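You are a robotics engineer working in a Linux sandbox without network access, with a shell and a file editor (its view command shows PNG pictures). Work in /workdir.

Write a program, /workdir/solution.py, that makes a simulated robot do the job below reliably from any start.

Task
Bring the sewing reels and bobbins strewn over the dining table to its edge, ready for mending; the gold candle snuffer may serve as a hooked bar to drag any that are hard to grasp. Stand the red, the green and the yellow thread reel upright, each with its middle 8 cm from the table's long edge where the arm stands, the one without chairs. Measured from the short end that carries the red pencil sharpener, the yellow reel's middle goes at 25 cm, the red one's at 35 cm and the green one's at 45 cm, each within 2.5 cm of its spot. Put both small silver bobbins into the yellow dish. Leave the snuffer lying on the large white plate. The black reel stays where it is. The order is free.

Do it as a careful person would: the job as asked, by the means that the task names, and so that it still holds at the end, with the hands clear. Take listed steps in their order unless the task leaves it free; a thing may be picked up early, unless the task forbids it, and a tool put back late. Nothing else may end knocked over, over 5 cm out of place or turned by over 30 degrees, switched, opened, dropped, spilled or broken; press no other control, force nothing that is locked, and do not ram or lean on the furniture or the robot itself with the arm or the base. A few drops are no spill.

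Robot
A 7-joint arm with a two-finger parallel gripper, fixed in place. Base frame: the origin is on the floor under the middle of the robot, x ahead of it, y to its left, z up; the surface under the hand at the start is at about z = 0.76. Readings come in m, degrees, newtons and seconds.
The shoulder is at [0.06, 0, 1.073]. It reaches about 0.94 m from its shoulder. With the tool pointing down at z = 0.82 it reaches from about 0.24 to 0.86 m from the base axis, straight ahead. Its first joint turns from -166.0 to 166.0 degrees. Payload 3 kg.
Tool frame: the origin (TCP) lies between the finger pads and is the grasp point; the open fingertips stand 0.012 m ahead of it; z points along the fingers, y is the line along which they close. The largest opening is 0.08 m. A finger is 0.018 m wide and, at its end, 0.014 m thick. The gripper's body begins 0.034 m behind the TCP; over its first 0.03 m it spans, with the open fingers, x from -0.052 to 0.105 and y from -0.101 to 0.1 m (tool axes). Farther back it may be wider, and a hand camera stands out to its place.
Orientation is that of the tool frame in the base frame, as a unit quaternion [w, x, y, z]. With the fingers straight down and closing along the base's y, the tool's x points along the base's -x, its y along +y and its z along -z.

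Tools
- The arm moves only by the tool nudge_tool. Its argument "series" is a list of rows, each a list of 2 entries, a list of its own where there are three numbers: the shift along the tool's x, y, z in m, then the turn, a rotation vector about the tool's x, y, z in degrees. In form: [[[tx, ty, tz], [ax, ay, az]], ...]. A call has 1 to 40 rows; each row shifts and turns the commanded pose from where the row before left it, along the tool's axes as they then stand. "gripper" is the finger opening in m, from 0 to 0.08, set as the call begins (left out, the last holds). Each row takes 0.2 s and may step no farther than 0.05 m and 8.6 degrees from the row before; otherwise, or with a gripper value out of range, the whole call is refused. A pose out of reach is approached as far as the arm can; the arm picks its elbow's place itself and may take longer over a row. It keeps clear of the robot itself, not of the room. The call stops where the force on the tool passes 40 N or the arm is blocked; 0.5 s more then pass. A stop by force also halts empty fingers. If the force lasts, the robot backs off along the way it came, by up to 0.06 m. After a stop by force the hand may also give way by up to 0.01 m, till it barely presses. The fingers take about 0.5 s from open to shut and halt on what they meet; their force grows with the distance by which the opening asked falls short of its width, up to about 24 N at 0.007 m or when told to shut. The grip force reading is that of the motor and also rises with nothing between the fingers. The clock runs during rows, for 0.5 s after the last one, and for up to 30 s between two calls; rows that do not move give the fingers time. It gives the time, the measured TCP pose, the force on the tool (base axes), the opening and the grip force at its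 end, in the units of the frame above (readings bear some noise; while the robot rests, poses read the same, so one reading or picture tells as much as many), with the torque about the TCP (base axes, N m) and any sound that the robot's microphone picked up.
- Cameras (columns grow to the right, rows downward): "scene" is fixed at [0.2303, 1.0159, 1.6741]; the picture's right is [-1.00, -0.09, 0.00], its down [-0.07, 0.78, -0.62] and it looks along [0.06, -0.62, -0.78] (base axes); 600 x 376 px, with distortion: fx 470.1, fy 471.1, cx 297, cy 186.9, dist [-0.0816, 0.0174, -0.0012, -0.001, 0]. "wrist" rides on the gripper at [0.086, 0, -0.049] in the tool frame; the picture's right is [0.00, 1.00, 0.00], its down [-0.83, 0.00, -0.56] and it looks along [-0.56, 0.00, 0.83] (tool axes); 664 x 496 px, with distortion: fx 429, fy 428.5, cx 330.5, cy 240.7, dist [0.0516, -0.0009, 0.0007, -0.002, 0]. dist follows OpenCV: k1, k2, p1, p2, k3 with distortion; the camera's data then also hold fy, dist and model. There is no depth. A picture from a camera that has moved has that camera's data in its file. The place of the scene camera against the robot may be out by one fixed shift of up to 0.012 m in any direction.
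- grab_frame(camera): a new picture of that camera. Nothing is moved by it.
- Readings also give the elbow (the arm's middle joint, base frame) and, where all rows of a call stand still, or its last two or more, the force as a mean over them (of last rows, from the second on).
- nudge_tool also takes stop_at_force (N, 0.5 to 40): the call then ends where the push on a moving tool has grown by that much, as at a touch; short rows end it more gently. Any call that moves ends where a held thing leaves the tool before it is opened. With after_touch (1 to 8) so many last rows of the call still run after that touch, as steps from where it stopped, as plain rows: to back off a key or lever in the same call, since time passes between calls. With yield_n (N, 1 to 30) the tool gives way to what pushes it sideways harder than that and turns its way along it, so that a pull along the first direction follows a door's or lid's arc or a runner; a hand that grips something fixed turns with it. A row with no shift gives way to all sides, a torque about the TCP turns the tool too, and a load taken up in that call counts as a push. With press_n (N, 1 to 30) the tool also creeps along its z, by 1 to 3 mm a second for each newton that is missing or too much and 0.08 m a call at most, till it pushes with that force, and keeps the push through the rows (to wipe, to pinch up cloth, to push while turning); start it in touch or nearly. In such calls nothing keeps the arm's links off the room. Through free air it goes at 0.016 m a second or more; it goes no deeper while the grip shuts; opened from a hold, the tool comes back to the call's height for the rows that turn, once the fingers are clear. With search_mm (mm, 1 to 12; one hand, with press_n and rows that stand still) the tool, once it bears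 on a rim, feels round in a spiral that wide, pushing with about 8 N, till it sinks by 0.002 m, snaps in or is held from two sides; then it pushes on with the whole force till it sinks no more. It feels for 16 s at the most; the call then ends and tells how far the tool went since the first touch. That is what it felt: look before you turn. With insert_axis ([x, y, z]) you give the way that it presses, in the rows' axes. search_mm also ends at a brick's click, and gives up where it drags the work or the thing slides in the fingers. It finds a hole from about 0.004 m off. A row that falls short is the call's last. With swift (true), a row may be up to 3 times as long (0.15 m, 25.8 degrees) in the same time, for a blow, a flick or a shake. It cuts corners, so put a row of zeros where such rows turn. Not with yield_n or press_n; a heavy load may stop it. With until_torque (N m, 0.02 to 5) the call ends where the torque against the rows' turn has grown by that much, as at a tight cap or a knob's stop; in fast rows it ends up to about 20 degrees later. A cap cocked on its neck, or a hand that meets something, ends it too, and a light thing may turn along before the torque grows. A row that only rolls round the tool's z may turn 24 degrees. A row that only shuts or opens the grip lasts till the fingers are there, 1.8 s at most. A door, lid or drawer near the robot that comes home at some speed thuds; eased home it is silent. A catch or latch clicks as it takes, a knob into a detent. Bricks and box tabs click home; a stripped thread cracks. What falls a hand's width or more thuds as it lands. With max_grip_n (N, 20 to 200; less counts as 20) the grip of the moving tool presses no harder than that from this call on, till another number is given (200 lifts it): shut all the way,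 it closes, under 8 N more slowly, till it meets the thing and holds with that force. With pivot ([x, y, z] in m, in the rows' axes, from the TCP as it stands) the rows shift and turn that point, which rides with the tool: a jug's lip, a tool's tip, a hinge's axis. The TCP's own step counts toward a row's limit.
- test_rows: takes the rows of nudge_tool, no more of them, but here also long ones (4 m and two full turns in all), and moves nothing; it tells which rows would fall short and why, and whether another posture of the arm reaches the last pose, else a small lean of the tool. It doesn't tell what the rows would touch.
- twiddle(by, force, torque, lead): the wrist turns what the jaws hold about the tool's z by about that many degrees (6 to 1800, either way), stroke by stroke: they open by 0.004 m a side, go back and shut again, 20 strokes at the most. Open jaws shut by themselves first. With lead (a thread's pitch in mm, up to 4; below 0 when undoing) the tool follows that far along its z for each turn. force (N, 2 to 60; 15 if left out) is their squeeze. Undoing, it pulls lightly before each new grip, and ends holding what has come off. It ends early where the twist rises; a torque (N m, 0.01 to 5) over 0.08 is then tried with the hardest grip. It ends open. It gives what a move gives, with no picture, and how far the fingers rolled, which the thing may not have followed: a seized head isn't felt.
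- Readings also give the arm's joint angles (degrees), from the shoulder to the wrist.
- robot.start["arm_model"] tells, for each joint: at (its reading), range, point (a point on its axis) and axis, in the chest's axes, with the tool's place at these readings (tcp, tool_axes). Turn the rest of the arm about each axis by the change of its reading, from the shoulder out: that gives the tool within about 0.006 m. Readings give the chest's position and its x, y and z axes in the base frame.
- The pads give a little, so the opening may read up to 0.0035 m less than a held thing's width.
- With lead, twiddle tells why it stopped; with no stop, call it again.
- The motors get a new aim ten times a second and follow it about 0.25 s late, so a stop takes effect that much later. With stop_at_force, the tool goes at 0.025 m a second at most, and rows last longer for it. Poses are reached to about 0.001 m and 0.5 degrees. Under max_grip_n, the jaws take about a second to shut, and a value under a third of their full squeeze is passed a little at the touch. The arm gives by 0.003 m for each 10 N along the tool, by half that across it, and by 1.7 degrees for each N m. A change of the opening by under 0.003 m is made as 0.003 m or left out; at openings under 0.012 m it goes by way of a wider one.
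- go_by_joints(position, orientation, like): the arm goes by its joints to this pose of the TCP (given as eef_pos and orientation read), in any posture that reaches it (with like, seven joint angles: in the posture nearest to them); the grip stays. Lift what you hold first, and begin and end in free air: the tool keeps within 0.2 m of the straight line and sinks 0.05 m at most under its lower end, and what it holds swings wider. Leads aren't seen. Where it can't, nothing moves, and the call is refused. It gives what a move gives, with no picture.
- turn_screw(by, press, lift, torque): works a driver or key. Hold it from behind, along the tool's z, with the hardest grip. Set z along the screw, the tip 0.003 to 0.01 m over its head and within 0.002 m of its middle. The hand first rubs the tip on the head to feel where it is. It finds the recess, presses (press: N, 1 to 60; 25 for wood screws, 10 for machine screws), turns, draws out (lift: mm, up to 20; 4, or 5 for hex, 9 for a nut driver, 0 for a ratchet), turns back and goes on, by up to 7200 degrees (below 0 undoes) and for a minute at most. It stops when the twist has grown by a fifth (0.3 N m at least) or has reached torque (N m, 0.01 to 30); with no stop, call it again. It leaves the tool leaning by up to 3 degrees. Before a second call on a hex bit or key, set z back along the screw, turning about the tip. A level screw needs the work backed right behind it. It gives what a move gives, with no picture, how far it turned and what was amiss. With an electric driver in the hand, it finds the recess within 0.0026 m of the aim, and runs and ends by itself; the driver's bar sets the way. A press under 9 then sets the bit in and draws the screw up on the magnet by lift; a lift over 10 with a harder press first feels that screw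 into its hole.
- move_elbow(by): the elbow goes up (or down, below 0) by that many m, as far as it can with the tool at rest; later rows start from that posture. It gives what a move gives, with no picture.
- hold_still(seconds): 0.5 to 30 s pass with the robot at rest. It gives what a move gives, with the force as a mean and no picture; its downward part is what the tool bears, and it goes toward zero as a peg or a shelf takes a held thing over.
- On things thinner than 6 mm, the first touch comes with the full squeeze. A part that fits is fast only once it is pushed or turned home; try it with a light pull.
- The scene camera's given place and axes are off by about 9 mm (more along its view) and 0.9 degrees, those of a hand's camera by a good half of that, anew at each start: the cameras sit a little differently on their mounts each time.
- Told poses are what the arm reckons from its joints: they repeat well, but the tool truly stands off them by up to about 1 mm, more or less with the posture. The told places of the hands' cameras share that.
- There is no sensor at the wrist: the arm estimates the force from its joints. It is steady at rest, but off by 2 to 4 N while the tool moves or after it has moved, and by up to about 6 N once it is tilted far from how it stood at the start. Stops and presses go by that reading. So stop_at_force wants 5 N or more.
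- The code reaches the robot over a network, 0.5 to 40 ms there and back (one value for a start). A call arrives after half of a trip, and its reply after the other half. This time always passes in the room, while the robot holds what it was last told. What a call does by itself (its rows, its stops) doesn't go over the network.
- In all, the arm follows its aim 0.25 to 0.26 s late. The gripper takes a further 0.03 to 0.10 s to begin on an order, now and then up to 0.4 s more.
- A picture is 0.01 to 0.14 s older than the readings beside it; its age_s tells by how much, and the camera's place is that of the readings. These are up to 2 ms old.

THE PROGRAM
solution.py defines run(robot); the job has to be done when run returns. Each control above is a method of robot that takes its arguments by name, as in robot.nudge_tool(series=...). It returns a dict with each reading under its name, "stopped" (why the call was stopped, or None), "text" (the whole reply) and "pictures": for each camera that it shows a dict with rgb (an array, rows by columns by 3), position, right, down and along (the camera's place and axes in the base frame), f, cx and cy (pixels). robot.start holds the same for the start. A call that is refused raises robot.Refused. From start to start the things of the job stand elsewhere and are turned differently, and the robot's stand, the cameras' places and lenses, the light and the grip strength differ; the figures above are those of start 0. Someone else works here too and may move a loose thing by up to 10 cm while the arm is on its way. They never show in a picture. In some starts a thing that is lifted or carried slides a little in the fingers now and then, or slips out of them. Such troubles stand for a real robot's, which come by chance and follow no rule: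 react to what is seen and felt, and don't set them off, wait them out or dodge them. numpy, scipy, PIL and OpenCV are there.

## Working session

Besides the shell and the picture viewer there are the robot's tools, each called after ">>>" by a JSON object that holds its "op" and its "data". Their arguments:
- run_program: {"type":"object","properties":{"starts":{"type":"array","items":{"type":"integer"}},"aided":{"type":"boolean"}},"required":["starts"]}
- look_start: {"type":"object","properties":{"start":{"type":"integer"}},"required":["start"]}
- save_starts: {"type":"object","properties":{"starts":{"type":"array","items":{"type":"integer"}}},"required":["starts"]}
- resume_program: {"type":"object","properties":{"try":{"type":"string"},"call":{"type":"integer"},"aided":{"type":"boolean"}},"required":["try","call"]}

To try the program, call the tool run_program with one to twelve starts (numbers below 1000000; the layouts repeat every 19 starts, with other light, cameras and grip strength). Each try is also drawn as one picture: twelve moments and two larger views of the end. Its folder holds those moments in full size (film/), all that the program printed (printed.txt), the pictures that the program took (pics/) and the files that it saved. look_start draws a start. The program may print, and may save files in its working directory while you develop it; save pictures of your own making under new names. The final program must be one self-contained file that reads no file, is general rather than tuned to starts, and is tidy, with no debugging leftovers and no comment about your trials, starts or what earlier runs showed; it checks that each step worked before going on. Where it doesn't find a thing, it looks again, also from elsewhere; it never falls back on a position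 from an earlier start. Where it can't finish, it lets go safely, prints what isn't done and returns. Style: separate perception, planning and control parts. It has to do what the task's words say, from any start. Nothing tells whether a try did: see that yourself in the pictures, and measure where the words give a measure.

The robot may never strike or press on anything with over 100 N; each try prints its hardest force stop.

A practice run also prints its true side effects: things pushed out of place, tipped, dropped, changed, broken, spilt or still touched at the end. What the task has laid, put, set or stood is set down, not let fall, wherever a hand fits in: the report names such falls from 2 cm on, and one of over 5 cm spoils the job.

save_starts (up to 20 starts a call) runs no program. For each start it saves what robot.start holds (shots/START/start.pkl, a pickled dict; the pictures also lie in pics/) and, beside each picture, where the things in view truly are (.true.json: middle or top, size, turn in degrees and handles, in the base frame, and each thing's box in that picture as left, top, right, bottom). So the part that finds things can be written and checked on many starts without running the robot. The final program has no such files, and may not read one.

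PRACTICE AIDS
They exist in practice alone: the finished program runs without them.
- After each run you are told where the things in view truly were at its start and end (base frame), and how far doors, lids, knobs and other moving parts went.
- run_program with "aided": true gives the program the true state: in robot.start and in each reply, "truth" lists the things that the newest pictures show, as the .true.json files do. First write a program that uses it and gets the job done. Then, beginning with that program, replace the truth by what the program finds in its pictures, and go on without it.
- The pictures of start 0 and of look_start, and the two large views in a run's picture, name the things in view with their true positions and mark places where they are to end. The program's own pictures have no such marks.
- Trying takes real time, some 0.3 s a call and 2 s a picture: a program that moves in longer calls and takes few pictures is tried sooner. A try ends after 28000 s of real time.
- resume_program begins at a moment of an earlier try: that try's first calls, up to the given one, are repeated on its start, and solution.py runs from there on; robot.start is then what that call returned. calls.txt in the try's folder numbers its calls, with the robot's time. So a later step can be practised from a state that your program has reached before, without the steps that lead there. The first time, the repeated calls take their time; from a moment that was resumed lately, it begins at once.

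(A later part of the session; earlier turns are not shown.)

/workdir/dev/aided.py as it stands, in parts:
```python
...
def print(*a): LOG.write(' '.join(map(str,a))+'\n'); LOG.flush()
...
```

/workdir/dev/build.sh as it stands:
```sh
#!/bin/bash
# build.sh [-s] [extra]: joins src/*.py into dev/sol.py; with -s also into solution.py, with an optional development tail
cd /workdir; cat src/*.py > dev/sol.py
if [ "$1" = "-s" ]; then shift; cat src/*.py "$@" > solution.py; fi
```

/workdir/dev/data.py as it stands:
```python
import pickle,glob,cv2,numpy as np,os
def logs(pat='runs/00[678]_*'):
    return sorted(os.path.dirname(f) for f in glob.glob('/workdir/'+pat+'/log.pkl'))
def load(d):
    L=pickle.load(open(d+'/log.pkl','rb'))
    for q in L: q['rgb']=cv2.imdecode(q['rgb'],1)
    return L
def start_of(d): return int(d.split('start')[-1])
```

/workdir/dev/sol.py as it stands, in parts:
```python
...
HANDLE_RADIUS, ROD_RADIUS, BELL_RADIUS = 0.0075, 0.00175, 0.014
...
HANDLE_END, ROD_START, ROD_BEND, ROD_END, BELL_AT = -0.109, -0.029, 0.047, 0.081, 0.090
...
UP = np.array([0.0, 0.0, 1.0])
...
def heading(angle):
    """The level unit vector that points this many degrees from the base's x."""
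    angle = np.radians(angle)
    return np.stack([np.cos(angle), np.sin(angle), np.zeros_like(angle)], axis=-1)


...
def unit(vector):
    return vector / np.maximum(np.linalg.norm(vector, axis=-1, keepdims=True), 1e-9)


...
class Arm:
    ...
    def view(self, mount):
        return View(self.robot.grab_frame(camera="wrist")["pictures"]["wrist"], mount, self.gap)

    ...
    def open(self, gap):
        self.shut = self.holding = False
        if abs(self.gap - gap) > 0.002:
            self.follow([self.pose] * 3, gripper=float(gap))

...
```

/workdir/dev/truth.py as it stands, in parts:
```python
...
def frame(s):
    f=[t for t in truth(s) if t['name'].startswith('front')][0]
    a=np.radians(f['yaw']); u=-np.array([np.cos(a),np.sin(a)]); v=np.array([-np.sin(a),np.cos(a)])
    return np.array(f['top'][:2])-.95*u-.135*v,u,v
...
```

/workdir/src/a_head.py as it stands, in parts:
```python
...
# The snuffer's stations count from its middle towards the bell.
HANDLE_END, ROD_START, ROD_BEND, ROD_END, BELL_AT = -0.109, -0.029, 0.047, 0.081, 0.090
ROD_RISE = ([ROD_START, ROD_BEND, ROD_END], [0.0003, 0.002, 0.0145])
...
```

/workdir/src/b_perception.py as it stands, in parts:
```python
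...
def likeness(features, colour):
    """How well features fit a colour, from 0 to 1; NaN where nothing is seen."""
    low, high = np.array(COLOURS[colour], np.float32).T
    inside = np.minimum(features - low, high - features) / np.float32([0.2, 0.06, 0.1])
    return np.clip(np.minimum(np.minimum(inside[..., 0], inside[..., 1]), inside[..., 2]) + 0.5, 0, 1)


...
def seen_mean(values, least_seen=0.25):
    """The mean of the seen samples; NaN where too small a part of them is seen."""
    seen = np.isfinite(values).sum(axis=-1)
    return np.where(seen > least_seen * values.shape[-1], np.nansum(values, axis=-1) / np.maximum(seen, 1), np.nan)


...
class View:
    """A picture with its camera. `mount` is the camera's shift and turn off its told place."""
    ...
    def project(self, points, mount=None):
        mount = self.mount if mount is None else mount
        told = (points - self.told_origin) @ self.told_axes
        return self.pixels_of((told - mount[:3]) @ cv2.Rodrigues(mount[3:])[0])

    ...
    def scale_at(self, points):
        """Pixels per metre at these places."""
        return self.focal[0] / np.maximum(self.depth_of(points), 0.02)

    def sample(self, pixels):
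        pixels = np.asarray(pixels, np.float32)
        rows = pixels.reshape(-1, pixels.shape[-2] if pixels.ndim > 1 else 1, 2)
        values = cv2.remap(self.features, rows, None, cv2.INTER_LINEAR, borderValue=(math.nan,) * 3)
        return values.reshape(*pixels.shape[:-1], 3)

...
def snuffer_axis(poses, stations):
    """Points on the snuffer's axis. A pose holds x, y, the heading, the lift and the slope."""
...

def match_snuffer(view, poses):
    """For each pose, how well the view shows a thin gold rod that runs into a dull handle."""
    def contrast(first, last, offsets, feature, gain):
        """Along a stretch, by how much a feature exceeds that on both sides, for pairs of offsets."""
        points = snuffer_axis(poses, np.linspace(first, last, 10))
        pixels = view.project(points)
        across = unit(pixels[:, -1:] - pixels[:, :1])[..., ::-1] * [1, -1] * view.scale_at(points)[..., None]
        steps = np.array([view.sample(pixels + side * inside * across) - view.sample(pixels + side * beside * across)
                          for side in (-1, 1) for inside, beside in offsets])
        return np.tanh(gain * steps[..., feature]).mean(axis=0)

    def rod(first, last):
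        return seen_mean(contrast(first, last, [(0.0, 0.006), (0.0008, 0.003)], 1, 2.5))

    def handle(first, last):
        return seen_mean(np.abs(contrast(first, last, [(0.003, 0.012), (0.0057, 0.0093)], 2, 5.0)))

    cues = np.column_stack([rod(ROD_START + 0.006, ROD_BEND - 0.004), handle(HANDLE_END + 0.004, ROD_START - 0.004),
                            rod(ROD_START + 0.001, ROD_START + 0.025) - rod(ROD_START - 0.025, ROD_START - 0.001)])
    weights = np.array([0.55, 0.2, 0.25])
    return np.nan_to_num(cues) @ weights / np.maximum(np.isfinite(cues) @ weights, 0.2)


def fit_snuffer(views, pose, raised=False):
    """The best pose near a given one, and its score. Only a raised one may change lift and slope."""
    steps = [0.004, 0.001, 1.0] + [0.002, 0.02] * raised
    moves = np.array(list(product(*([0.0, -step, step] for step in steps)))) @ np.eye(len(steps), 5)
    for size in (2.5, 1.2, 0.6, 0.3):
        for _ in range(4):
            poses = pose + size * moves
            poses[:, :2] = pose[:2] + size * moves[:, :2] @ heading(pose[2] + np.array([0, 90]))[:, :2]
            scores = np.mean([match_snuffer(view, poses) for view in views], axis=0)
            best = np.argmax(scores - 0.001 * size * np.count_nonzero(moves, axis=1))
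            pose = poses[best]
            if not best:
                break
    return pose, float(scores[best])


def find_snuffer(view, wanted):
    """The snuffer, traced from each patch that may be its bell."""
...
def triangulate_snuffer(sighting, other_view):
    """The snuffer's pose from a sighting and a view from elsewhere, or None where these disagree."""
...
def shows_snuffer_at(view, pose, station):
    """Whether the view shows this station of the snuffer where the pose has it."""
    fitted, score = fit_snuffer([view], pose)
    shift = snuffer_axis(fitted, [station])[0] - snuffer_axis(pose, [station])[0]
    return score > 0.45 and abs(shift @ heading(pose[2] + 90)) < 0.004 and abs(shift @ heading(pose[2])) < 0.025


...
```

View /tmp/a.png

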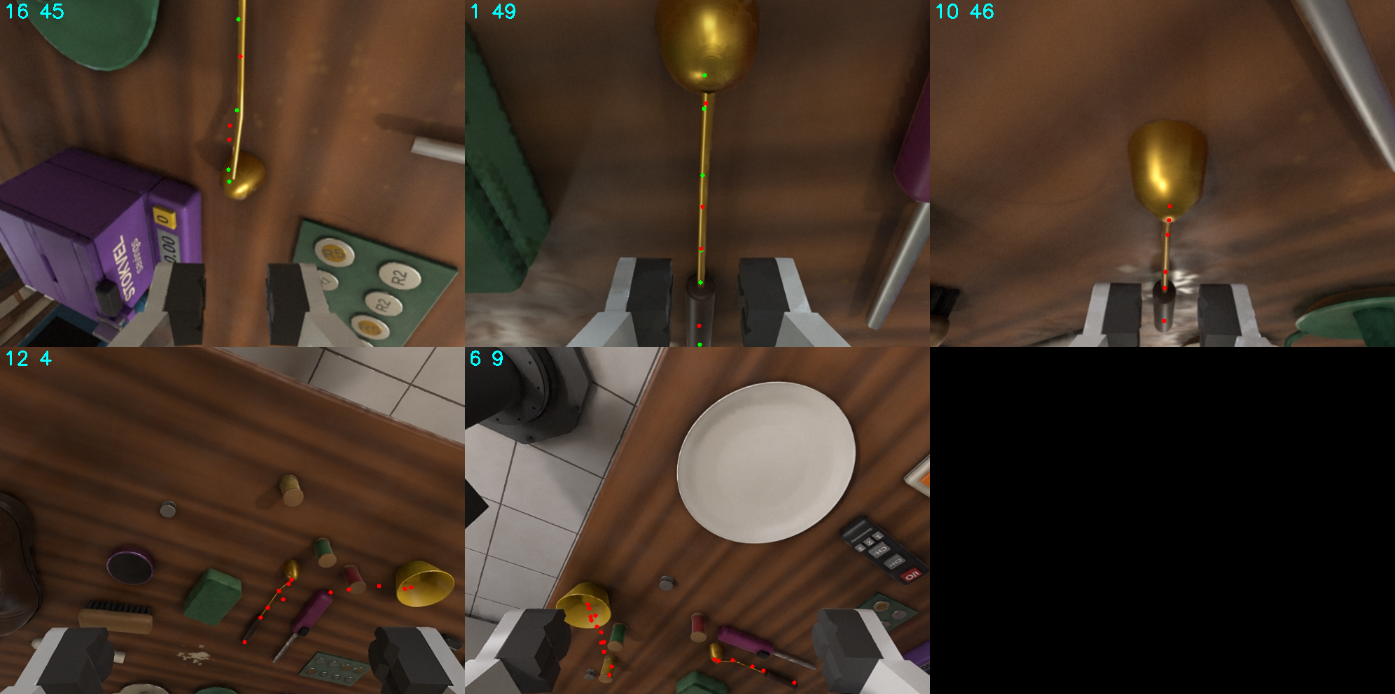

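```bash
cd /workdir && python3 - <<'EOF'
import re
p='src/b_perception.py'; s=open(p).read()
a=s.index('def match_snuffer'); b=s.index('def fit_snuffer')
s=s[:a]+'''def match_snuffer(view, poses):
    """For each pose, how well the view shows a thin gold rod between a dull handle and a gold bell."""
    def contrast(first, last, offsets, feature, gain):
        """Along a stretch, by how much a feature exceeds that on both sides, for pairs of offsets."""
        points = snuffer_axis(poses, np.linspace(first, last, 10))
        pixels = view.project(points)
        across = unit(pixels[:, -1:] - pixels[:, :1])[..., ::-1] * [1, -1] * view.scale_at(points)[..., None]
        steps = [view.sample(pixels + side * inside * across) - view.sample(pixels + side * beside * across)
                 for side in (-1, 1) for inside, beside in offsets]
        return seen_mean(np.tanh(gain * np.stack(steps, axis=-1)[..., feature, :]))

    def rod(first, last):
        return seen_mean(contrast(first, last, [(0.0, 0.006), (0.0008, 0.003)], 1, 2.5))

    def handle(first, last):
        return seen_mean(np.abs(contrast(first, last, [(0.003, 0.012), (0.0057, 0.0093)], 2, 5.0)))

    def gold_round_bell(radius):
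        bell = snuffer_axis(poses, [BELL_AT]) - 0.008 * UP
        ring = radius * view.scale_at(bell)[..., None] * heading(np.arange(0.0, 360.0, 30.0))[:, :2]
        return seen_mean(likeness(view.sample(view.project(bell) + ring), "gold"))

    joint = rod(ROD_START + 0.001, ROD_START + 0.025) - rod(ROD_START - 0.025, ROD_START - 0.001)
    cues = np.column_stack([rod(ROD_START + 0.006, ROD_BEND - 0.004), handle(HANDLE_END + 0.004, ROD_START - 0.004),
                            joint, gold_round_bell(0.6 * BELL_RADIUS) - gold_round_bell(1.5 * BELL_RADIUS)])
    weights = np.array([0.5, 0.15, 0.2, 0.15])
    return np.nan_to_num(cues) @ weights / np.maximum(np.isfinite(cues) @ weights, 0.2)


'''+s[b:]
open(p,'w').write(s)
EOF
dev/build.sh
cat > dev/t_sn4.py <<'EOF'
import sys; sys.path.insert(0,'/workdir/dev')
from data import *; from sol import *
np.set_printoptions(suppress=True,precision=3,linewidth=200)
d='/workdir/runs/009_start19'; L=load(d); S=pickle.load(open(d+'/state.pkl','rb'))
for i in (46,52,56,60,64,68,75,79,83,89,93,101):
    V=[View(q,S['mount'],q['gap']) for q in L[i:i+3]]
    s=find_snuffer(V[1],lambda p:True)
    if not s: print(i,'none'); continue
    p=triangulate_snuffer(s[0],V[0]); print(i,len(s),round(s[0].score,2),p,[match_snuffer(v,[p]) for v in V], shows_snuffer_at(V[2],p,-.04))
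EOF
python3 dev/t_sn4.py; python3 dev/t_snuf.py
```

```text
46 1 0.71 [   0.124    0.637 -100.126    0.018   -0.022] [array([0.757]), array([0.795]), array([0.812])] True
52 1 0.72 [   0.124    0.639 -100.046    0.018   -0.062] [array([0.75]), array([0.788]), array([0.862])] True
56 1 0.7 [  0.124   0.637 -99.764   0.017  -0.028] [array([0.757]), array([0.786]), array([0.843])] True
60 1 0.7 [  0.124   0.639 -99.874   0.017  -0.052] [array([0.811]), array([0.787]), array([0.875])] True
64 1 0.71 [   0.124    0.639 -100.046    0.018   -0.05 ] [array([0.762]), array([0.79]), array([0.83])] True
68 1 0.71 [  0.124   0.638 -99.746   0.018  -0.038] [array([0.741]), array([0.796]), array([0.])] False
75 1 0.71 [  0.124   0.638 -99.746   0.018  -0.044] [array([0.751]), array([0.793]), array([0.86])] True
79 1 0.7 [   0.124    0.639 -100.061    0.018   -0.058] [array([0.754]), array([0.791]), array([0.872])] True
83 1 0.72 [  0.124   0.638 -99.746   0.018  -0.044] [array([0.753]), array([0.808]), array([0.859])] True
89 1 0.72 [  0.124   0.638 -99.531   0.018  -0.04 ] [array([0.743]), array([0.8]), array([0.854])] True
93 1 0.7 [  0.124   0.637 -99.875   0.017  -0.028] [array([0.735]), array([0.787]), array([0.814])] True
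101 1 0.7 [  0.126   0.665 -99.717   0.016  -0.108] [array([0.797]), array([0.769]), array([0.752])] True
('check', 'hover snuffer') 19 score [0.71 0.88 0.96] err [[-4.8, 1.3, 7.6], [-0.6, 0.3, 1.6], [-1.5, 0.0, 0.9]]
('check', 'near snuffer') 19 score [0.72 0.88 0.97] err [[-5.2, 4.8, 16.0], [-2.5, 0.6, 1.9], [-1.6, 0.0, 2.5]]
('false', 'final') 1 [('start14', 53, 0.75)]
('false', 'near snuffer') 1 [('start17', 46, 0.5)]
('false', 'survey') 2 [('_start0', 2, 0.72), ('_start8', 4, 0.48)]
('hit', 'after loss') 1 score [0.72 0.72 0.72] err [[3.5, 3.5, 3.5], [0.5, 0.5, 0.5], [-0.1, -0.1, -0.1]]
('hit', 'final') 3 score [0.69 0.85 0.86] err [[-3.3, 11.7, 13.8], [-6.6, 4.9, 5.8], [-0.9, -0.5, 0.2]]
('hit', 'hover snuffer') 12 score [0.71 0.86 0.88] err [[-0.6, 2.8, 5.8], [-0.3, 0.2, 0.9], [-1.0, -0.3, 1.0]]
('hit', 'near snuffer') 6 score [0.75 0.81 0.94] err [[5.7, 8.3, 11.0], [-2.3, -0.0, 0.8], [-2.1, -0.3, 2.0]]
('hit', 'placed snuffer') 18 score [0.6  0.73 0.86] err [[-3.2, 2.7, 13.2], [-13.5, -0.2, 13.0], [-2.3, -0.2, 3.2]]
('hit', 'snuffer view') 38 score [0.72 0.83 0.89] err [[-1.3, 1.6, 4.6], [-1.2, 0.2, 1.8], [-1.6, 0.0, 1.8]]
('hit', 'survey') 39 score [0.45 0.65 0.84] err [[-2.2, 4.5, 11.0], [-3.2, 0.2, 3.3], [-3.4, 0.1, 3.3]]
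('miss', 'near snuffer') 1 [('start17', 46, 0.73)]
('off', 'hover snuffer') 19 score [0.02 0.04 0.28] err [[-38.7, -0.0, 20.0], [22.0, 30.1, 33.4], [-14.2, 0.6, 8.7]]
('off', 'near snuffer') 19 score [0.02 0.09 0.25] err [[-10.1, 4.7, 20.1], [20.5, 30.0, 38.9], [-8.6, 0.0, 7.5]]
('tri', 'final') 3 score [0.72 0.85 0.86] err [[1.4, 3.4, 4.6], [0.1, 0.1, 0.7], [-0.9, -0.3, 0.2], [16.0, 17.8, 18.0], [-5.6, -4.6, 0.0]]
('tri', 'snuffer view') 19 score [0.7  0.81 0.88] err [[0.2, 2.2, 5.8], [-0.7, 0.3, 1.4], [-0.9, 0.0, 1.0], [0.0, 0.0, 0.0], [0.0, 0.0, 0.0]]
[0.13 0.36]
```

```bash
cd /workdir && sed -i 's/-0.109, -0.029, 0.047, 0.081, 0.090/-0.109, -0.029, 0.047, 0.081, 0.093/' src/a_head.py && dev/build.sh -s dev/tail.py && python3 dev/t_sn4.py | head -4; python3 dev/t_snuf.py | grep -E "tri|false|miss|check"
```

```text
46 1 0.73 [   0.124    0.641 -100.258    0.018   -0.034] [array([0.769]), array([0.815]), array([0.862])] True
52 1 0.73 [   0.125    0.642 -100.045    0.018   -0.056] [array([0.772]), array([0.81]), array([0.886])] True
56 1 0.72 [  0.125   0.642 -99.859   0.017  -0.052] [array([0.782]), array([0.807]), array([0.891])] True
60 1 0.71 [  0.125   0.642 -99.958   0.018  -0.058] [array([0.83]), array([0.812]), array([0.903])] True
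('check', 'hover snuffer') 19 score [0.71 0.88 0.96] err [[-10.0, 1.2, 7.6], [-0.3, 0.3, 1.6], [-0.9, 0.0, 1.2]]
('check', 'near snuffer') 19 score [0.72 0.88 0.96] err [[-5.2, 6.0, 14.8], [-2.5, 0.6, 1.9], [-1.9, 0.0, 2.5]]
('false', 'final') 1 [('start14', 53, 0.75)]
('false', 'near snuffer') 1 [('start17', 46, 0.5)]
('false', 'survey') 1 [('_start8', 4, 0.47)]
('miss', 'near snuffer') 1 [('start17', 46, 0.73)]
('tri', 'final') 3 score [0.74 0.84 0.86] err [[1.0, 1.4, 3.2], [0.0, 0.3, 0.9], [-0.2, -0.2, 0.5], [15.4, 18.0, 18.0], [-8.6, -6.2, -2.8]]
('tri', 'snuffer view') 19 score [0.69 0.82 0.87] err [[-2.1, 0.0, 2.8], [-0.7, 0.3, 1.6], [-0.7, -0.1, 0.7], [0.0, 0.0, 0.0], [0.0, 0.0, 0.0]]
```

>>> {"op": "run_program", "data": {"starts": [20,21,22,23,24,25,26,27]}}

```text
start 20: the program ran to its end; ended at 290 s after 192 calls; force stops 0; side effects: none; picture: runs/010_start20/film.png
truly, at the start (base frame, m): reel of thread middle [0.51, 0.451, 0.78], turned -36.0 degrees; front of the dining table top [0.156, 0.649, 0.76], turned -44.0 degrees; reel of thread middle [0.619, 0.281, 0.78], turned 152.0 degrees; reel of thread middle [0.247, 0.472, 0.78], turned 121.0 degrees; bobbin middle [0.233, 0.418, 0.766], turned 5.0 degrees; sweet dish middle [0.385, 0.5, 0.778], turned -16.0 degrees; bobbin middle [0.697, 0.214, 0.766], turned 34.0 degrees; candle snuffer middle [0.637, 0.586, 0.774], turned -142.0 degrees; side plate middle [0.099, 0.674, 0.77], turned 102.0 degrees; long lighter middle [0.551, 0.626, 0.77], turned 46.0 degrees; long lighter button middle [0.539, 0.614, 0.784], slid to -0.0 (shut 0.0, open 0.005); sponge middle [0.655, 0.474, 0.776]; tin of shoe polish middle [0.742, 0.363, 0.768], turned -44.0 degrees
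truly, at the end (base frame, m): reel of thread middle [0.626, 0.132, 0.78], turned -68.0 degrees; front of the dining table top [0.156, 0.649, 0.76], turned -44.0 degrees; reel of thread middle [0.554, 0.203, 0.78], turned 147.0 degrees; reel of thread middle [0.483, 0.272, 0.78], turned 85.0 degrees; bobbin middle [0.389, 0.508, 0.77], turned -6.0 degrees; sweet dish middle [0.384, 0.5, 0.778], turned -16.0 degrees; bobbin middle [0.377, 0.488, 0.77], turned 85.0 degrees; candle snuffer middle [0.103, 0.697, 0.791], turned -100.0 degrees; side plate middle [0.099, 0.674, 0.77], turned 102.0 degrees; calculator equals key middle [0.237, 0.845, 0.776], slid to -0.0 (shut 0.0, open 0.002); calculator back key middle [0.217, 0.864, 0.776], slid to -0.0 (shut 0.0, open 0.002); calculator zero key middle [0.196, 0.884, 0.776], slid to -0.0 (shut 0.0, open 0.002); calculator clear key middle [0.176, 0.903, 0.776], slid to -0.0 (shut 0.0, open 0.002); tv remote one key middle [0.309, 0.791, 0.778], slid to -0.0 (shut 0.0, open 0.002); tv remote two key middle [0.317, 0.781, 0.778], slid to -0.0 (shut 0.0, open 0.002); calculator plus key middle [0.255, 0.864, 0.776], slid to -0.0 (shut 0.0, open 0.002)
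truly, parts that move: long lighter button slides from 0 (shut) to 5 (open) mm: -0 at the start, -0 to -0 on the way, -0 at the end; tv remote channel down key slides from 0 (shut) to 2 (open) mm: -0 at the start, -0 to -0 on the way, -0 at the end; calculator equals key slides from 0 (shut) to 2 (open) mm: -0 at the start, -0 to -0 on the way, -0 at the end; calculator back key slides from 0 (shut) to 2 (open) mm: -0 at the start, -0 to -0 on the way, -0 at the end; tv remote three key slides from 0 (shut) to 2 (open) mm: -0 at the start, -0 to -0 on the way, -0 at the end; tv remote two key slides from 0 (shut) to 2 (open) mm: -0 at the start, -0 to -0 on the way, -0 at the end; tv remote one key slides from 0 (shut) to 2 (open) mm: -0 at the start, -0 to -0 on the way, -0 at the end; calculator zero key slides from 0 (shut) to 2 (open) mm: -0 at the start, -0 to -0 on the way, -0 at the end
Done: the reels stand on their spots, the bobbins are in the dish, the snuffer is on the plate.

start 21: the program ran to its end; ended at 282 s after 181 calls; force stops 0; side effects: none; picture: runs/010_start21/film.png
truly, at the start (base frame, m): reel of thread middle [0.477, -0.032, 0.78], turned -77.0 degrees; front of the dining table top [0.532, 0.422, 0.76], turned -84.0 degrees; reel of thread middle [0.506, 0.035, 0.78], turned 10.0 degrees; reel of thread middle [0.58, 0.046, 0.78], turned 1.0 degrees; bobbin middle [0.639, 0.045, 0.766], turned -157.0 degrees; sweet dish middle [0.632, 0.138, 0.778], turned 2.0 degrees; bobbin middle [0.497, -0.326, 0.766], turned 73.0 degrees; candle snuffer middle [0.897, 0.071, 0.774], turned -163.0 degrees; side plate middle [0.543, 0.458, 0.77], turned 145.0 degrees; long lighter middle [0.818, 0.15, 0.77],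 turned 6.0 degrees; long lighter button middle [0.801, 0.148, 0.784], slid to -0.0 (shut 0.0, open 0.005)
truly, at the end (base frame, m): reel of thread middle [0.556, -0.275, 0.78], turned -104.0 degrees; front of the dining table top [0.532, 0.422, 0.76], turned -84.0 degrees; reel of thread middle [0.546, -0.176, 0.78], turned -14.0 degrees; reel of thread middle [0.533, -0.087, 0.78], turned -14.0 degrees; bobbin middle [0.642, 0.142, 0.77], turned -149.0 degrees; sweet dish middle [0.632, 0.14, 0.778], turned 2.0 degrees; candle snuffer middle [0.559, 0.48, 0.791], turned -130.0 degrees; side plate middle [0.543, 0.458, 0.77], turned 145.0 degrees; calculator equals key middle [0.72, 0.52, 0.776], slid to -0.0 (shut 0.0, open 0.002); calculator back key middle [0.717, 0.547, 0.776], slid to -0.0 (shut 0.0, open 0.002); calculator zero key middle [0.714, 0.575, 0.776], slid to -0.0 (shut 0.0, open 0.002); tv remote one key middle [0.74, 0.432, 0.778], slid to -0.0 (shut 0.0, open 0.002); tv remote two key middle [0.739, 0.419, 0.778], slid to -0.0 (shut 0.0, open 0.002); calculator clear key middle [0.711, 0.603, 0.776], slid to -0.0 (shut 0.0, open 0.002); tv remote three key middle [0.739, 0.406, 0.778], slid to -0.0 (shut 0.0, open 0.002); calculator plus key middle [0.747, 0.522, 0.776], slid to -0.0 (shut 0.0, open 0.002)
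truly, parts that move: long lighter button slides from 0 (shut) to 5 (open) mm: -0 at the start, -0 to -0 on the way, -0 at the end; tv remote channel down key slides from 0 (shut) to 2 (open) mm: -0 at the start, -0 to -0 on the way, -0 at the end; tv remote three key slides from 0 (shut) to 2 (open) mm: -0 at the start, -0 to -0 on the way, -0 at the end; tv remote two key slides from 0 (shut) to 2 (open) mm: -0 at the start, -0 to -0 on the way, -0 at the end; tv remote one key slides from 0 (shut) to 2 (open) mm: -0 at the start, -0 to -0 on the way, -0 at the end; calculator equals key slides from 0 (shut) to 2 (open) mm: -0 at the start, -0 to -0 on the way, -0 at the end; calculator back key slides from 0 (shut) to 2 (open) mm: -0 at the start, -0 to -0 on the way, -0 at the end; calculator zero key slides from 0 (shut) to 2 (open) mm: -0 at the start, -0 to -0 on the way, -0 at the end
Done: the reels stand on their spots, the bobbins are in the dish, the snuffer is on the plate.

start 22: the program ran to its end; ended at 292 s after 193 calls; force stops 0; side effects: none; picture: runs/010_start22/film.png
truly, at the start (base frame, m): reel of thread middle [0.656, 0.183, 0.78], turned 166.0 degrees; front of the dining table top [0.214, 0.624, 0.76], turned -47.0 degrees; reel of thread middle [0.549, 0.266, 0.78], turned -114.0 degrees; reel of thread middle [0.519, 0.344, 0.78], turned -50.0 degrees; bobbin middle [0.275, 0.616, 0.766], turned 21.0 degrees; sweet dish middle [0.416, 0.371, 0.778], turned -162.0 degrees; bobbin middle [0.726, 0.119, 0.766], turned 84.0 degrees; candle snuffer middle [0.671, 0.533, 0.774], turned 43.0 degrees; side plate middle [0.109, 0.758, 0.77], turned 70.0 degrees; long lighter middle [0.607, 0.583, 0.77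], turned 43.0 degrees; long lighter button middle [0.594, 0.571, 0.784], slid to -0.0 (shut 0.0, open 0.005); tv remote three key middle [0.388, 0.738, 0.778], slid to -0.0 (shut 0.0, open 0.002); tv remote two key middle [0.381, 0.749, 0.778], slid to -0.0 (shut 0.0, open 0.002); tv remote one key middle [0.373, 0.759, 0.778], slid to -0.0 (shut 0.0, open 0.002); tv remote channel down key middle [0.399, 0.761, 0.779], slid to -0.0 (shut 0.0, open 0.002); tv remote middle [0.417, 0.774, 0.768], turned -55.0 degrees
truly, at the end (base frame, m): reel of thread middle [0.657, 0.086, 0.78], turned 157.0 degrees; front of the dining table top [0.214, 0.624, 0.76], turned -47.0 degrees; reel of thread middle [0.589, 0.159, 0.78], turned -125.0 degrees; reel of thread middle [0.52, 0.231, 0.78], turned -59.0 degrees; bobbin middle [0.408, 0.362, 0.77], turned 3.0 degrees; sweet dish middle [0.417, 0.371, 0.778], turned -162.0 degrees; bobbin middle [0.425, 0.379, 0.77], turned 121.0 degrees; candle snuffer middle [0.108, 0.732, 0.791], turned 90.0 degrees; side plate middle [0.109, 0.758, 0.77], turned 70.0 degrees; calculator clear key middle [0.246, 0.877, 0.776], slid to -0.0 (shut 0.0, open 0.002); calculator zero key middle [0.266, 0.857, 0.776], slid to -0.0 (shut 0.0, open 0.002); calculator back key middle [0.285, 0.837, 0.776], slid to -0.0 (shut 0.0, open 0.002); calculator equals key middle [0.304, 0.816, 0.776], slid to -0.0 (shut 0.0, open 0.002); calculator one key middle [0.266, 0.896, 0.776], slid to -0.0 (shut 0.0, open 0.002); calculator two key middle [0.285, 0.876, 0.776], slid to -0.0 (shut 0.0, open 0.002); calculator three key middle [0.304, 0.855, 0.776], slid to -0.0 (shut 0.0, open 0.002)
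truly, parts that move: long lighter button slides from 0 (shut) to 5 (open) mm: -0 at the start, -0 to -0 on the way, -0 at the end; tv remote three key slides from 0 (shut) to 2 (open) mm: -0 at the start, -0 to -0 on the way, -0 at the end; tv remote two key slides from 0 (shut) to 2 (open) mm: -0 at the start, -0 to -0 on the way, -0 at the end; tv remote one key slides from 0 (shut) to 2 (open) mm: -0 at the start, -0 to -0 on the way, -0 at the end; tv remote channel down key slides from 0 (shut) to 2 (open) mm: -0 at the start, -0 to -0 on the way, -0 at the end; calculator equals key slides from 0 (shut) to 2 (open) mm: -0 at the start, -0 to -0 on the way, -0 at the end; calculator back key slides from 0 (shut) to 2 (open) mm: -0 at the start, -0 to -0 on the way, -0 at the end; calculator zero key slides from 0 (shut) to 2 (open) mm: -0 at the start, -0 to -0 on the way, -0 at the end
Done: the reels stand on their spots, the bobbins are in the dish, the snuffer is on the plate.

start 23: the program ran to its end; ended at 338 s after 217 calls; force stops 0; side effects: snuffer tipped; picture: runs/010_start23/film.png
truly, at the start (base frame, m): reel of thread middle [0.478, 0.338, 0.78], turned 125.0 degrees; front of the dining table top [0.207, 0.533, 0.76], turned -49.0 degrees; reel of thread middle [0.415, 0.375, 0.78], turned 146.0 degrees; reel of thread middle [0.545, 0.188, 0.78], turned 26.0 degrees; bobbin middle [0.278, 0.322, 0.766], turned 42.0 degrees; sweet dish middle [0.388, 0.207, 0.778], turned -111.0 degrees; bobbin middle [0.503, 0.038, 0.766], turned -56.0 degrees; candle snuffer middle [0.714, 0.47, 0.774], turned -141.0 degrees; side plate middle [0.075, 0.643, 0.77], turned -29.0 degrees
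truly, at the end (base frame, m): reel of thread middle [0.63, -0.02, 0.78], turned 84.0 degrees; front of the dining table top [0.207, 0.533, 0.76], turned -49.0 degrees; reel of thread middle [0.565, 0.055, 0.78], turned 107.0 degrees; reel of thread middle [0.5, 0.13, 0.78], turned 22.0 degrees; bobbin middle [0.397, 0.214, 0.77], turned 16.0 degrees; sweet dish middle [0.387, 0.208, 0.778], turned -112.0 degrees; bobbin middle [0.377, 0.202, 0.77], turned -29.0 degrees; candle snuffer middle [0.069, 0.668, 0.784], turned -89.0 degrees; side plate middle [0.075, 0.644, 0.77], turned -28.0 degrees; calculator clear key middle [0.249, 0.785, 0.776], slid to -0.0 (shut 0.0, open 0.002); calculator zero key middle [0.267, 0.764, 0.776], slid to -0.0 (shut 0.0, open 0.002); calculator back key middle [0.286, 0.743, 0.776], slid to -0.0 (shut 0.0, open 0.002); calculator equals key middle [0.304, 0.722, 0.776], slid to -0.0 (shut 0.0, open 0.002); calculator one key middle [0.269, 0.803, 0.776], slid to -0.0 (shut 0.0, open 0.002); calculator two key middle [0.287, 0.782, 0.776], slid to -0.0 (shut 0.0, open 0.002); calculator three key middle [0.306, 0.761, 0.776], slid to -0.0 (shut 0.0, open 0.002)
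truly, parts that move: tv remote three key slides from 0 (shut) to 2 (open) mm: -0 at the start, -0 to -0 on the way, -0 at the end; tv remote two key slides from 0 (shut) to 2 (open) mm: -0 at the start, -0 to -0 on the way, -0 at the end; tv remote one key slides from 0 (shut) to 2 (open) mm: -0 at the start, -0 to -0 on the way, -0 at the end; calculator equals key slides from 0 (shut) to 2 (open) mm: -0 at the start, -0 to -0 on the way, -0 at the end; calculator back key slides from 0 (shut) to 2 (open) mm: -0 at the start, -0 to -0 on the way, -0 at the end; calculator clear key slides from 0 (shut) to 2 (open) mm: -0 at the start, -0 to -0 on the way, -0 at the end; calculator zero key slides from 0 (shut) to 2 (open) mm: -0 at the start, -0 to -0 on the way, -0 at the end; calculator one key slides from 0 (shut) to 2 (open) mm: -0 at the start, -0 to -0 on the way, -0 at the end
Done: the reels stand on their spots, the bobbins are in the dish, the snuffer is on the plate.

start 24: the program ran to its end; ended at 271 s after 181 calls; force stops 0; side effects: none; picture: runs/010_start24/film.png
truly, at the start (base frame, m): reel of thread middle [0.512, 0.252, 0.78], turned -102.0 degrees; front of the dining table top [0.175, 0.679, 0.76], turned -43.0 degrees; reel of thread middle [0.424, 0.387, 0.78], turned -134.0 degrees; reel of thread middle [0.606, 0.444, 0.78], turned -76.0 degrees; bobbin middle [0.503, 0.404, 0.766], turned -111.0 degrees; sweet dish middle [0.309, 0.472, 0.778], turned 7.0 degrees; bobbin middle [0.75, 0.211, 0.766], turned 97.0 degrees; candle snuffer middle [0.686, 0.637, 0.774], turned 51.0 degrees; side plate middle [0.135, 0.712, 0.77], turned 131.0 degrees
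truly, at the end (base frame, m): reel of thread middle [0.659, 0.174, 0.78], turned -119.0 degrees; front of the dining table top [0.175, 0.679, 0.76], turned -43.0 degrees; reel of thread middle [0.583, 0.242, 0.78], turned -155.0 degrees; reel of thread middle [0.511, 0.31, 0.78], turned -80.0 degrees; bobbin middle [0.313, 0.48, 0.77], turned -91.0 degrees; sweet dish middle [0.309, 0.472, 0.778], turned 7.0 degrees; bobbin middle [0.303, 0.462, 0.77], turned 142.0 degrees; candle snuffer middle [0.135, 0.686, 0.791], turned 90.0 degrees; side plate middle [0.135, 0.712, 0.77], turned 131.0 degrees; calculator equals key middle [0.251, 0.877, 0.776], slid to -0.0 (shut 0.0, open 0.002); calculator back key middle [0.23, 0.896, 0.776], slid to -0.0 (shut 0.0, open 0.002); tv remote one key middle [0.324, 0.825, 0.778], slid to -0.0 (shut 0.0, open 0.002); calculator zero key middle [0.21, 0.915, 0.776], slid to -0.0 (shut 0.0, open 0.002); tv remote two key middle [0.332, 0.815, 0.778], slid to -0.0 (shut 0.0, open 0.002); tv remote three key middle [0.341, 0.805, 0.778], slid to -0.0 (shut 0.0, open 0.002); calculator clear key middle [0.189, 0.934, 0.776], slid to -0.0 (shut 0.0, open 0.002)
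truly, parts that move: tv remote channel down key slides from 0 (shut) to 2 (open) mm: -0 at the start, -0 to -0 on the way, -0 at the end; calculator equals key slides from 0 (shut) to 2 (open) mm: -0 at the start, -0 to -0 on the way, -0 at the end; calculator back key slides from 0 (shut) to 2 (open) mm: -0 at the start, -0 to -0 on the way, -0 at the end; tv remote three key slides from 0 (shut) to 2 (open) mm: -0 at the start, -0 to -0 on the way, -0 at the end; tv remote two key slides from 0 (shut) to 2 (open) mm: -0 at the start, -0 to -0 on the way, -0 at the end; tv remote one key slides from 0 (shut) to 2 (open) mm: -0 at the start, -0 to -0 on the way, -0 at the end; calculator zero key slides from 0 (shut) to 2 (open) mm: -0 at the start, -0 to -0 on the way, -0 at the end; calculator clear key slides from 0 (shut) to 2 (open) mm: -0 at the start, -0 to -0 on the way, -0 at the end
Done: the reels stand on their spots, the bobbins are in the dish, the snuffer is on the plate.

start 25: the program ran to its end; ended at 300 s after 191 calls; force stops 0; side effects: none; picture: runs/010_start25/film.png
truly, at the start (base frame, m): reel of thread middle [0.494, 0.288, 0.78], turned 4.0 degrees; front of the dining table top [0.148, 0.628, 0.76], turned -47.0 degrees; reel of thread middle [0.425, 0.485, 0.78], turned 101.0 degrees; reel of thread middle [0.408, 0.347, 0.78], turned 128.0 degrees; bobbin middle [0.325, 0.463, 0.766], turned -103.0 degrees; sweet dish middle [0.317, 0.337, 0.778], turned -50.0 degrees; bobbin middle [0.525, 0.23, 0.766], turned 166.0 degrees; candle snuffer middle [0.596, 0.549, 0.774], turned -142.0 degrees; side plate middle [0.177, 0.636, 0.77], turned -121.0 degrees
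truly, at the end (base frame, m): front of the dining table top [0.148, 0.628, 0.76], turned -47.0 degrees; sweet dish middle [0.317, 0.337, 0.778], turned -51.0 degrees; candle snuffer middle [0.187, 0.662, 0.791], turned -110.0 degrees; side plate middle [0.177, 0.636, 0.77], turned -121.0 degrees; tv remote two key middle [0.315, 0.752, 0.778], slid to -0.0 (shut 0.0, open 0.002); tv remote three key middle [0.322, 0.742, 0.778], slid to -0.0 (shut 0.0, open 0.002); tv remote one key middle [0.307, 0.763, 0.778], slid to -0.0 (shut 0.0, open 0.002); calculator equals key middle [0.238, 0.82, 0.776], slid to -0.0 (shut 0.0, open 0.002); calculator back key middle [0.219, 0.84, 0.776], slid to -0.0 (shut 0.0, open 0.002); tv remote channel down key middle [0.333, 0.765, 0.779], slid to -0.0 (shut 0.0, open 0.002); calculator zero key middle [0.199, 0.861, 0.776], slid to -0.0 (shut 0.0, open 0.002); calculator plus key middle [0.258, 0.838, 0.776], slid to -0.0 (shut 0.0, open 0.002); calculator three key middle [0.238, 0.859, 0.776], slid to -0.0 (shut 0.0, open 0.002); calculator clear key middle [0.18, 0.881, 0.776], slid to -0.0 (shut 0.0, open 0.002); tv remote middle [0.351, 0.778, 0.768], turned -55.0 degrees; calculator two key middle [0.219, 0.879, 0.776], slid to -0.0 (shut 0.0, open 0.002)
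truly, parts that move: tv remote one key slides from 0 (shut) to 2 (open) mm: -0 at the start, -0 to -0 on the way, -0 at the end; tv remote channel down key slides from 0 (shut) to 2 (open) mm: -0 at the start, -0 to -0 on the way, -0 at the end; calculator equals key slides from 0 (shut) to 2 (open) mm: -0 at the start, -0 to -0 on the way, -0 at the end; tv remote three key slides from 0 (shut) to 2 (open) mm: -0 at the start, -0 to -0 on the way, -0 at the end; tv remote two key slides from 0 (shut) to 2 (open) mm: -0 at the start, -0 to -0 on the way, -0 at the end; calculator back key slides from 0 (shut) to 2 (open) mm: -0 at the start, -0 to -0 on the way, -0 at the end; calculator zero key slides from 0 (shut) to 2 (open) mm: -0 at the start, -0 to -0 on the way, -0 at the end; calculator clear key slides from 0 (shut) to 2 (open) mm: -0 at the start, -0 to -0 on the way, -0 at the end
Done: the reels stand on their spots, the bobbins are in the dish, the snuffer is on the plate.

start 26: the program ran to its end; ended at 277 s after 181 calls; force stops 0; side effects: none; picture: runs/010_start26/film.png
truly, at the start (base frame, m): reel of thread middle [0.609, 0.354, 0.78], turned 140.0 degrees; front of the dining table top [0.183, 0.608, 0.76], turned -44.0 degrees; reel of thread middle [0.444, 0.246, 0.78], turned 32.0 degrees; reel of thread middle [0.402, 0.296, 0.78], turned -156.0 degrees; bobbin middle [0.312, 0.504, 0.766], turned -51.0 degrees; sweet dish middle [0.294, 0.425, 0.778], turned -34.0 degrees; bobbin middle [0.647, 0.253, 0.766], turned 4.0 degrees; candle snuffer middle [0.554, 0.46, 0.774], turned -121.0 degrees; side plate middle [0.16, 0.597, 0.77], turned 2.0 degrees
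truly, at the end (base frame, m): reel of thread middle [0.653, 0.092, 0.78], turned 115.0 degrees; front of the dining table top [0.183, 0.608, 0.76], turned -44.0 degrees; reel of thread middle [0.579, 0.162, 0.78], turned 17.0 degrees; reel of thread middle [0.509, 0.232, 0.78], turned -169.0 degrees; bobbin middle [0.279, 0.42, 0.77], turned -83.0 degrees; sweet dish middle [0.292, 0.425, 0.778], turned -34.0 degrees; bobbin middle [0.3, 0.43, 0.77], turned 33.0 degrees; candle snuffer middle [0.155, 0.621, 0.791], turned -80.0 degrees; side plate middle [0.16, 0.597, 0.77], turned 2.0 degrees; calculator equals key middle [0.264, 0.804, 0.776], slid to -0.0 (shut 0.0, open 0.002); calculator back key middle [0.244, 0.824, 0.776], slid to -0.0 (shut 0.0, open 0.002); tv remote one key middle [0.336, 0.751, 0.778], slid to -0.0 (shut 0.0, open 0.002); tv remote two key middle [0.344, 0.741, 0.778], slid to -0.0 (shut 0.0, open 0.002); tv remote three key middle [0.352, 0.73, 0.778], slid to -0.0 (shut 0.0, open 0.002); calculator zero key middle [0.223, 0.843, 0.776], slid to -0.0 (shut 0.0, open 0.002); calculator clear key middle [0.203, 0.863, 0.776], slid to -0.0 (shut 0.0, open 0.002)
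truly, parts that move: tv remote three key slides from 0 (shut) to 2 (open) mm: -0 at the start, -0 to -0 on the way, -0 at the end; tv remote two key slides from 0 (shut) to 2 (open) mm: -0 at the start, -0 to -0 on the way, -0 at the end; tv remote one key slides from 0 (shut) to 2 (open) mm: -0 at the start, -0 to -0 on the way, -0 at the end; calculator zero key slides from 0 (shut) to 2 (open) mm: -0 at the start, -0 to -0 on the way, -0 at the end; calculator back key slides from 0 (shut) to 2 (open) mm: -0 at the start, -0 to -0 on the way, -0 at the end; calculator clear key slides from 0 (shut) to 2 (open) mm: -0 at the start, -0 to -0 on the way, -0 at the end; calculator equals key slides from 0 (shut) to 2 (open) mm: -0 at the start, -0 to -0 on the way, -0 at the end; tv remote channel down key slides from 0 (shut) to 2 (open) mm: -0 at the start, -0 to -0 on the way, -0 at the end
Done: the reels stand on their spots, the bobbins are in the dish, the snuffer is on the plate.

start 27: the program ran to its end; ended at 278 s after 182 calls; force stops 0; side effects: none; picture: runs/010_start27/film.png
truly, at the start (base frame, m): reel of thread middle [0.386, 0.5, 0.78], turned 102.0 degrees; front of the dining table top [0.093, 0.61, 0.76], turned -39.0 degrees; reel of thread middle [0.442, 0.219, 0.78], turned 24.0 degrees; reel of thread middle [0.232, 0.43, 0.78], turned -150.0 degrees; bobbin middle [0.139, 0.422, 0.766], turned -23.0 degrees; sweet dish middle [0.491, 0.361, 0.778], turned -136.0 degrees; bobbin middle [0.574, 0.336, 0.766], turned -111.0 degrees; candle snuffer middle [0.591, 0.599, 0.774], turned -134.0 degrees; side plate middle [0.061, 0.595, 0.77], turned -18.0 degrees
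truly, at the end (base frame, m): reel of thread middle [0.609, 0.139, 0.78], turned 59.0 degrees; front of the dining table top [0.093, 0.61, 0.76], turned -39.0 degrees; reel of thread middle [0.53, 0.201, 0.78], turned 17.0 degrees; reel of thread middle [0.452, 0.265, 0.78], turned 175.0 degrees; bobbin middle [0.481, 0.351, 0.77], turned -62.0 degrees; sweet dish middle [0.49, 0.359, 0.778], turned -136.0 degrees; bobbin middle [0.501, 0.366, 0.77], turned -95.0 degrees; candle snuffer middle [0.06, 0.62, 0.791], turned -90.0 degrees; side plate middle [0.061, 0.595, 0.77], turned -18.0 degrees; calculator equals key middle [0.155, 0.813, 0.776], slid to -0.0 (shut 0.0, open 0.002); calculator back key middle [0.133, 0.83, 0.776], slid to -0.0 (shut 0.0, open 0.002); tv remote one key middle [0.232, 0.766, 0.778], slid to -0.0 (shut 0.0, open 0.002); tv remote two key middle [0.241, 0.756, 0.778], slid to -0.0 (shut 0.0, open 0.002); tv remote three key middle [0.25, 0.747, 0.778], slid to -0.0 (shut 0.0, open 0.002); calculator zero key middle [0.111, 0.848, 0.776], slid to -0.0 (shut 0.0, open 0.002); calculator clear key middle [0.089, 0.865, 0.776], slid to -0.0 (shut 0.0, open 0.002)
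truly, parts that move: long lighter button slides from 0 (shut) to 5 (open) mm: -0 at the start, -0 to -0 on the way, -0 at the end; tv remote three key slides from 0 (shut) to 2 (open) mm: -0 at the start, -0 to -0 on the way, -0 at the end; tv remote two key slides from 0 (shut) to 2 (open) mm: -0 at the start, -0 to -0 on the way, -0 at the end; tv remote one key slides from 0 (shut) to 2 (open) mm: -0 at the start, -0 to -0 on the way, -0 at the end; calculator equals key slides from 0 (shut) to 2 (open) mm: -0 at the start, -0 to -0 on the way, -0 at the end; tv remote channel down key slides from 0 (shut) to 2 (open) mm: -0 at the start, -0 to -0 on the way, -0 at the end; calculator back key slides from 0 (shut) to 2 (open) mm: -0 at the start, -0 to -0 on the way, -0 at the end; calculator zero key slides from 0 (shut) to 2 (open) mm: -0 at the start, -0 to -0 on the way, -0 at the end
Done: the reels stand on their spots, the bobbins are in the dish, the snuffer is on the plate.
```

```bash
cd /workdir && cat > dev/rep.py <<'EOF'
import sys,glob,re; sys.path.insert(0,'/workdir/dev')
from data import *; from truth import frame
np.set_printoptions(suppress=True,precision=1,linewidth=200)
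for d in sorted(glob.glob('/workdir/runs/'+sys.argv[1]+'*')):
    s=start_of(d); c,u,v=frame(s)
    try: S=pickle.load(open(d+'/state.pkl','rb'))
    except Exception: print(d,'no state'); continue
    T=S['table']; e=[]
    for a in (.25,.35,.45):
        p=(T['origin']+a*T['along']+.08*T['inward'])[:2]-c; e.append([1000*(p@u-a),1000*(p@v-.08)])
    txt=open(d+'/dbg.txt').read().splitlines()
    print(s,'spot err',np.array(e).ravel(),txt[-1].split()[-1],'pics')
    for l in txt:
        if 'TROUBLE' in l or 'move_elbow' in l or 'False' in l or 'None' in l or 'parking' in l or 'righting' in l: print('    ',l[:230])
EOF
python3 dev/rep.py 010; grep -n "plan_snuffer_grasp" runs/010_*/dbg.txt | cut -c1-170; sed -n '/plate\[.*$/,$p' runs/010_start23/dbg.txt | tail -42 | cut -c1-220
```

```text
20 spot err [3.2 9.9 3.2 9.9 3.2 9.9] 58 pics
21 spot err [4.1 5.5 4.1 6.1 4.1 6.8] 55 pics
22 spot err [ 4.9 12.1  4.9 11.7  4.9 11.2] 58 pics
23 spot err [ 4.5 11.5  4.5 11.5  4.5 11.4] 66 pics
      230.9    shows_snuffer_at False 0.0s
      262.3 TROUBLE it slipped out of the fingers [0.5436, 0.4778, 0.8324] [39.3, 37.3, 5.4, 105.6, -4.4, 26.4, -3.1] 0.0 ['lay_snuffer', 'bring_over', 'carry', 'follow', '_c', 'call']
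24 spot err [ 3.  15.2  3.  14.6  3.  14. ] 55 pics
25 spot err [ 2.6 12.7  2.6 12.3  2.6 11.9] 58 pics
26 spot err [ 5.8 10.3  5.8 10.2  5.8 10. ] 55 pics
27 spot err [ 3.7 13.4  3.7 12.9  3.7 12.4] 55 pics
runs/010_start20/dbg.txt:82: 234.3    plan_snuffer_grasp Grasp(Pose([0.61  0.565 0.775] yaw398 tw-8 p-5 r0 st0.689) gap0.019 s0.035) 0.4s
runs/010_start21/dbg.txt:78: 224.2    plan_snuffer_grasp Grasp(Pose([0.862 0.06  0.775] yaw377 tw12 p-10 r0 st0.690) gap0.019 s0.035) 0.3s
runs/010_start22/dbg.txt:82: 233.8    plan_snuffer_grasp Grasp(Pose([0.642 0.507 0.774] yaw43 tw2 p0 r0 st0.689) gap0.031 s-0.040) 0.4s
runs/010_start23/dbg.txt:78: 222.1    plan_snuffer_grasp Grasp(Pose([0.687 0.448 0.774] yaw399 tw4 p0 r0 st0.689) gap0.019 s0.035) 0.4s
runs/010_start23/dbg.txt:87: 245.5    plan_snuffer_grasp Grasp(Pose([0.703 0.466 0.775] yaw398 tw3 p-10 r0 st0.680) gap0.031 s-0.040) 0.3s
runs/010_start23/dbg.txt:102: 280.1    plan_snuffer_grasp Grasp(Pose([0.596 0.525 0.777] yaw403 tw-1 p-10 r3 st0.636) gap0.031 s-0.070) 0.3s
runs/010_start24/dbg.txt:78: 215.3    plan_snuffer_grasp Grasp(Pose([0.641 0.581 0.777] yaw51 tw6 p-15 r3 st0.691) gap0.031 s-0.070) 0.3s
runs/010_start25/dbg.txt:82: 241.0    plan_snuffer_grasp Grasp(Pose([0.627 0.572 0.775] yaw398 tw-7 p-10 r0 st0.691) gap0.031 s-0.040) 0.4s
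runs/010_start26/dbg.txt:78: 220.5    plan_snuffer_grasp Grasp(Pose([0.574 0.495 0.774] yaw419 tw15 p0 r0 st0.632) gap0.031 s-0.040) 0.4s
runs/010_start27/dbg.txt:78: 222.8    plan_snuffer_grasp Grasp(Pose([0.582 0.59  0.775] yaw407 tw-2 p-5 r0 st0.689) gap0.019 s0.010) 0.4s
 245.5    triangulate_snuffer [  0.673   0.442 218.5     0.      0.   ] 0.1s
 245.5    plan_snuffer_grasp Grasp(Pose([0.703 0.466 0.775] yaw398 tw3 p-10 r0 st0.680) gap0.031 s-0.040) 0.3s
 251.8 pic 47 hover snuffer[0.743 0.836]@264/0.5(0.46)
 251.8    shows_snuffer_at True 0.0s
 254.6 pic 48 take 
 254.6    shows_snuffer_at True 0.0s
 257.6       nudge_tool  z0.7751 goal0.7754 gap 0.0305 j3 1.5
 258.9       nudge_tool  z0.7752 goal0.7754 gap 0.0146 j3 1.5
 258.9    plan_snuffer_rest Pose([0.074 0.707 0.793] yaw90 tw1 p-13 r0 st0.580) 0.0s
 258.9    plan_carry path30 z0.833 mid[0.343 0.5   0.833] 0.1s
 262.3 TROUBLE it slipped out of the fingers [0.5436, 0.4778, 0.8324] [39.3, 37.3, 5.4, 105.6, -4.4, 26.4, -3.1] 0.0 ['lay_snuffer', 'bring_over', 'carry', 'follow', '_c', 'call']
 266.1 pic 49 pursue snuffer[0.544 0.476]@224/0.8(0.79)
 271.8 pic 50 inspect plate[0.074 0.644]/2.5(0.99)
 275.2 pic 51 inspect snuffer[0.543 0.476]@225/1.6(0.84)
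 280.1 pic 52 inspect snuffer[0.547 0.478]@224/2.5(0.87)
 280.1    triangulate_snuffer [  0.546   0.478 223.4     0.      0.   ] 0.1s
 280.1    plan_snuffer_grasp Grasp(Pose([0.596 0.525 0.777] yaw403 tw-1 p-10 r3 st0.636) gap0.031 s-0.070) 0.3s
 286.4 pic 53 hover 
 286.4    shows_snuffer_at True 0.0s
 289.0 pic 54 take 
 289.0    shows_snuffer_at True 0.0s
 291.9       nudge_tool  z0.7762 goal0.7769 gap 0.0313 j3 -0.8
 293.3       nudge_tool  z0.7761 goal0.7769 gap 0.0146 j3 -0.8
 293.3    plan_snuffer_rest Pose([0.074 0.736 0.796] yaw90 tw1 p-13 r3 st0.609) 0.0s
 293.3    plan_carry path25 z0.836 mid[0.297 0.538 0.836] 0.1s
 300.6 pic 55 bring_over 
 304.1       nudge_tool  z0.7947 goal0.7944 gap 0.0146 j3 8.7
 310.8 pic 56 inspect plate[0.075 0.645]/2.5(0.96) snuffer[0.074 0.673]@270/0.7(0.65)
 313.3 pic 57 inspect plate[0.076 0.644]/2.5(0.89) snuffer[0.068 0.67 ]@272/1.4(0.76)
 316.6 pic 58 inspect plate[0.075 0.644]/2.5(0.96) snuffer[0.081 0.682]@268/2.1(0.74)
 316.6    triangulate_snuffer [  0.074   0.668 -89.344   0.016  -0.074] 0.2s
 320.2 pic 59 inspect dish[0.387 0.208]/2.5(1.00) green[0.499 0.131]/2.5(0.84)
 320.2    dish_contents 2 [-0.001 -0.001  0.   ] 0.0s
 322.8 pic 60 inspect yellow[ 0.63 -0.02]/2.5(0.88) red[0.565 0.055]/2.5(0.88)
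 325.7 pic 61 inspect yellow[ 0.63 -0.02]/2.5(0.89) green[0.5   0.131]/2.5(0.90) red[0.565 0.055]/2.5(0.89)
 327.5 pic 62 inspect dish[0.386 0.207]/2.5(0.99) green[0.5   0.131]/2.5(0.89) red[0.564 0.056]/2.5(0.83)
 331.4 pic 63 inspect plate[0.075 0.644]/2.5(0.96) snuffer[0.074 0.672]@270/2.5(0.66)
 334.8 pic 64 inspect plate[0.076 0.644]/2.5(0.89) snuffer[0.067 0.684]@271/2.5(0.75)
 338.1 pic 65 inspect plate[0.074 0.644]/2.5(0.97) snuffer[0.08 0.68]@269/2.5(0.76)
 338.1    triangulate_snuffer [  0.074   0.668 -89.327   0.016  -0.074] 0.1s
 338.1 table Table(origin=array([ 0.734, -0.262,  0.76 ]), along=array([-0.656,  0.754,  0.   ]), inward=array([0.754, 0.656, 0.   ])) spots {'yellow': array([ 0.63, -0.02,  0.76]), 'red': array([0.565, 0.055, 0.76 ]), '
 338.1 end dish[0.386 0.207]/2.5 plate[0.074 0.644]/2.5 yellow[ 0.63 -0.02]/2.5 green[0.5   0.131]/2.5 red[0.564 0.056]/2.5 snuffer[0.08 0.68]@269/2.5 pics 66
```

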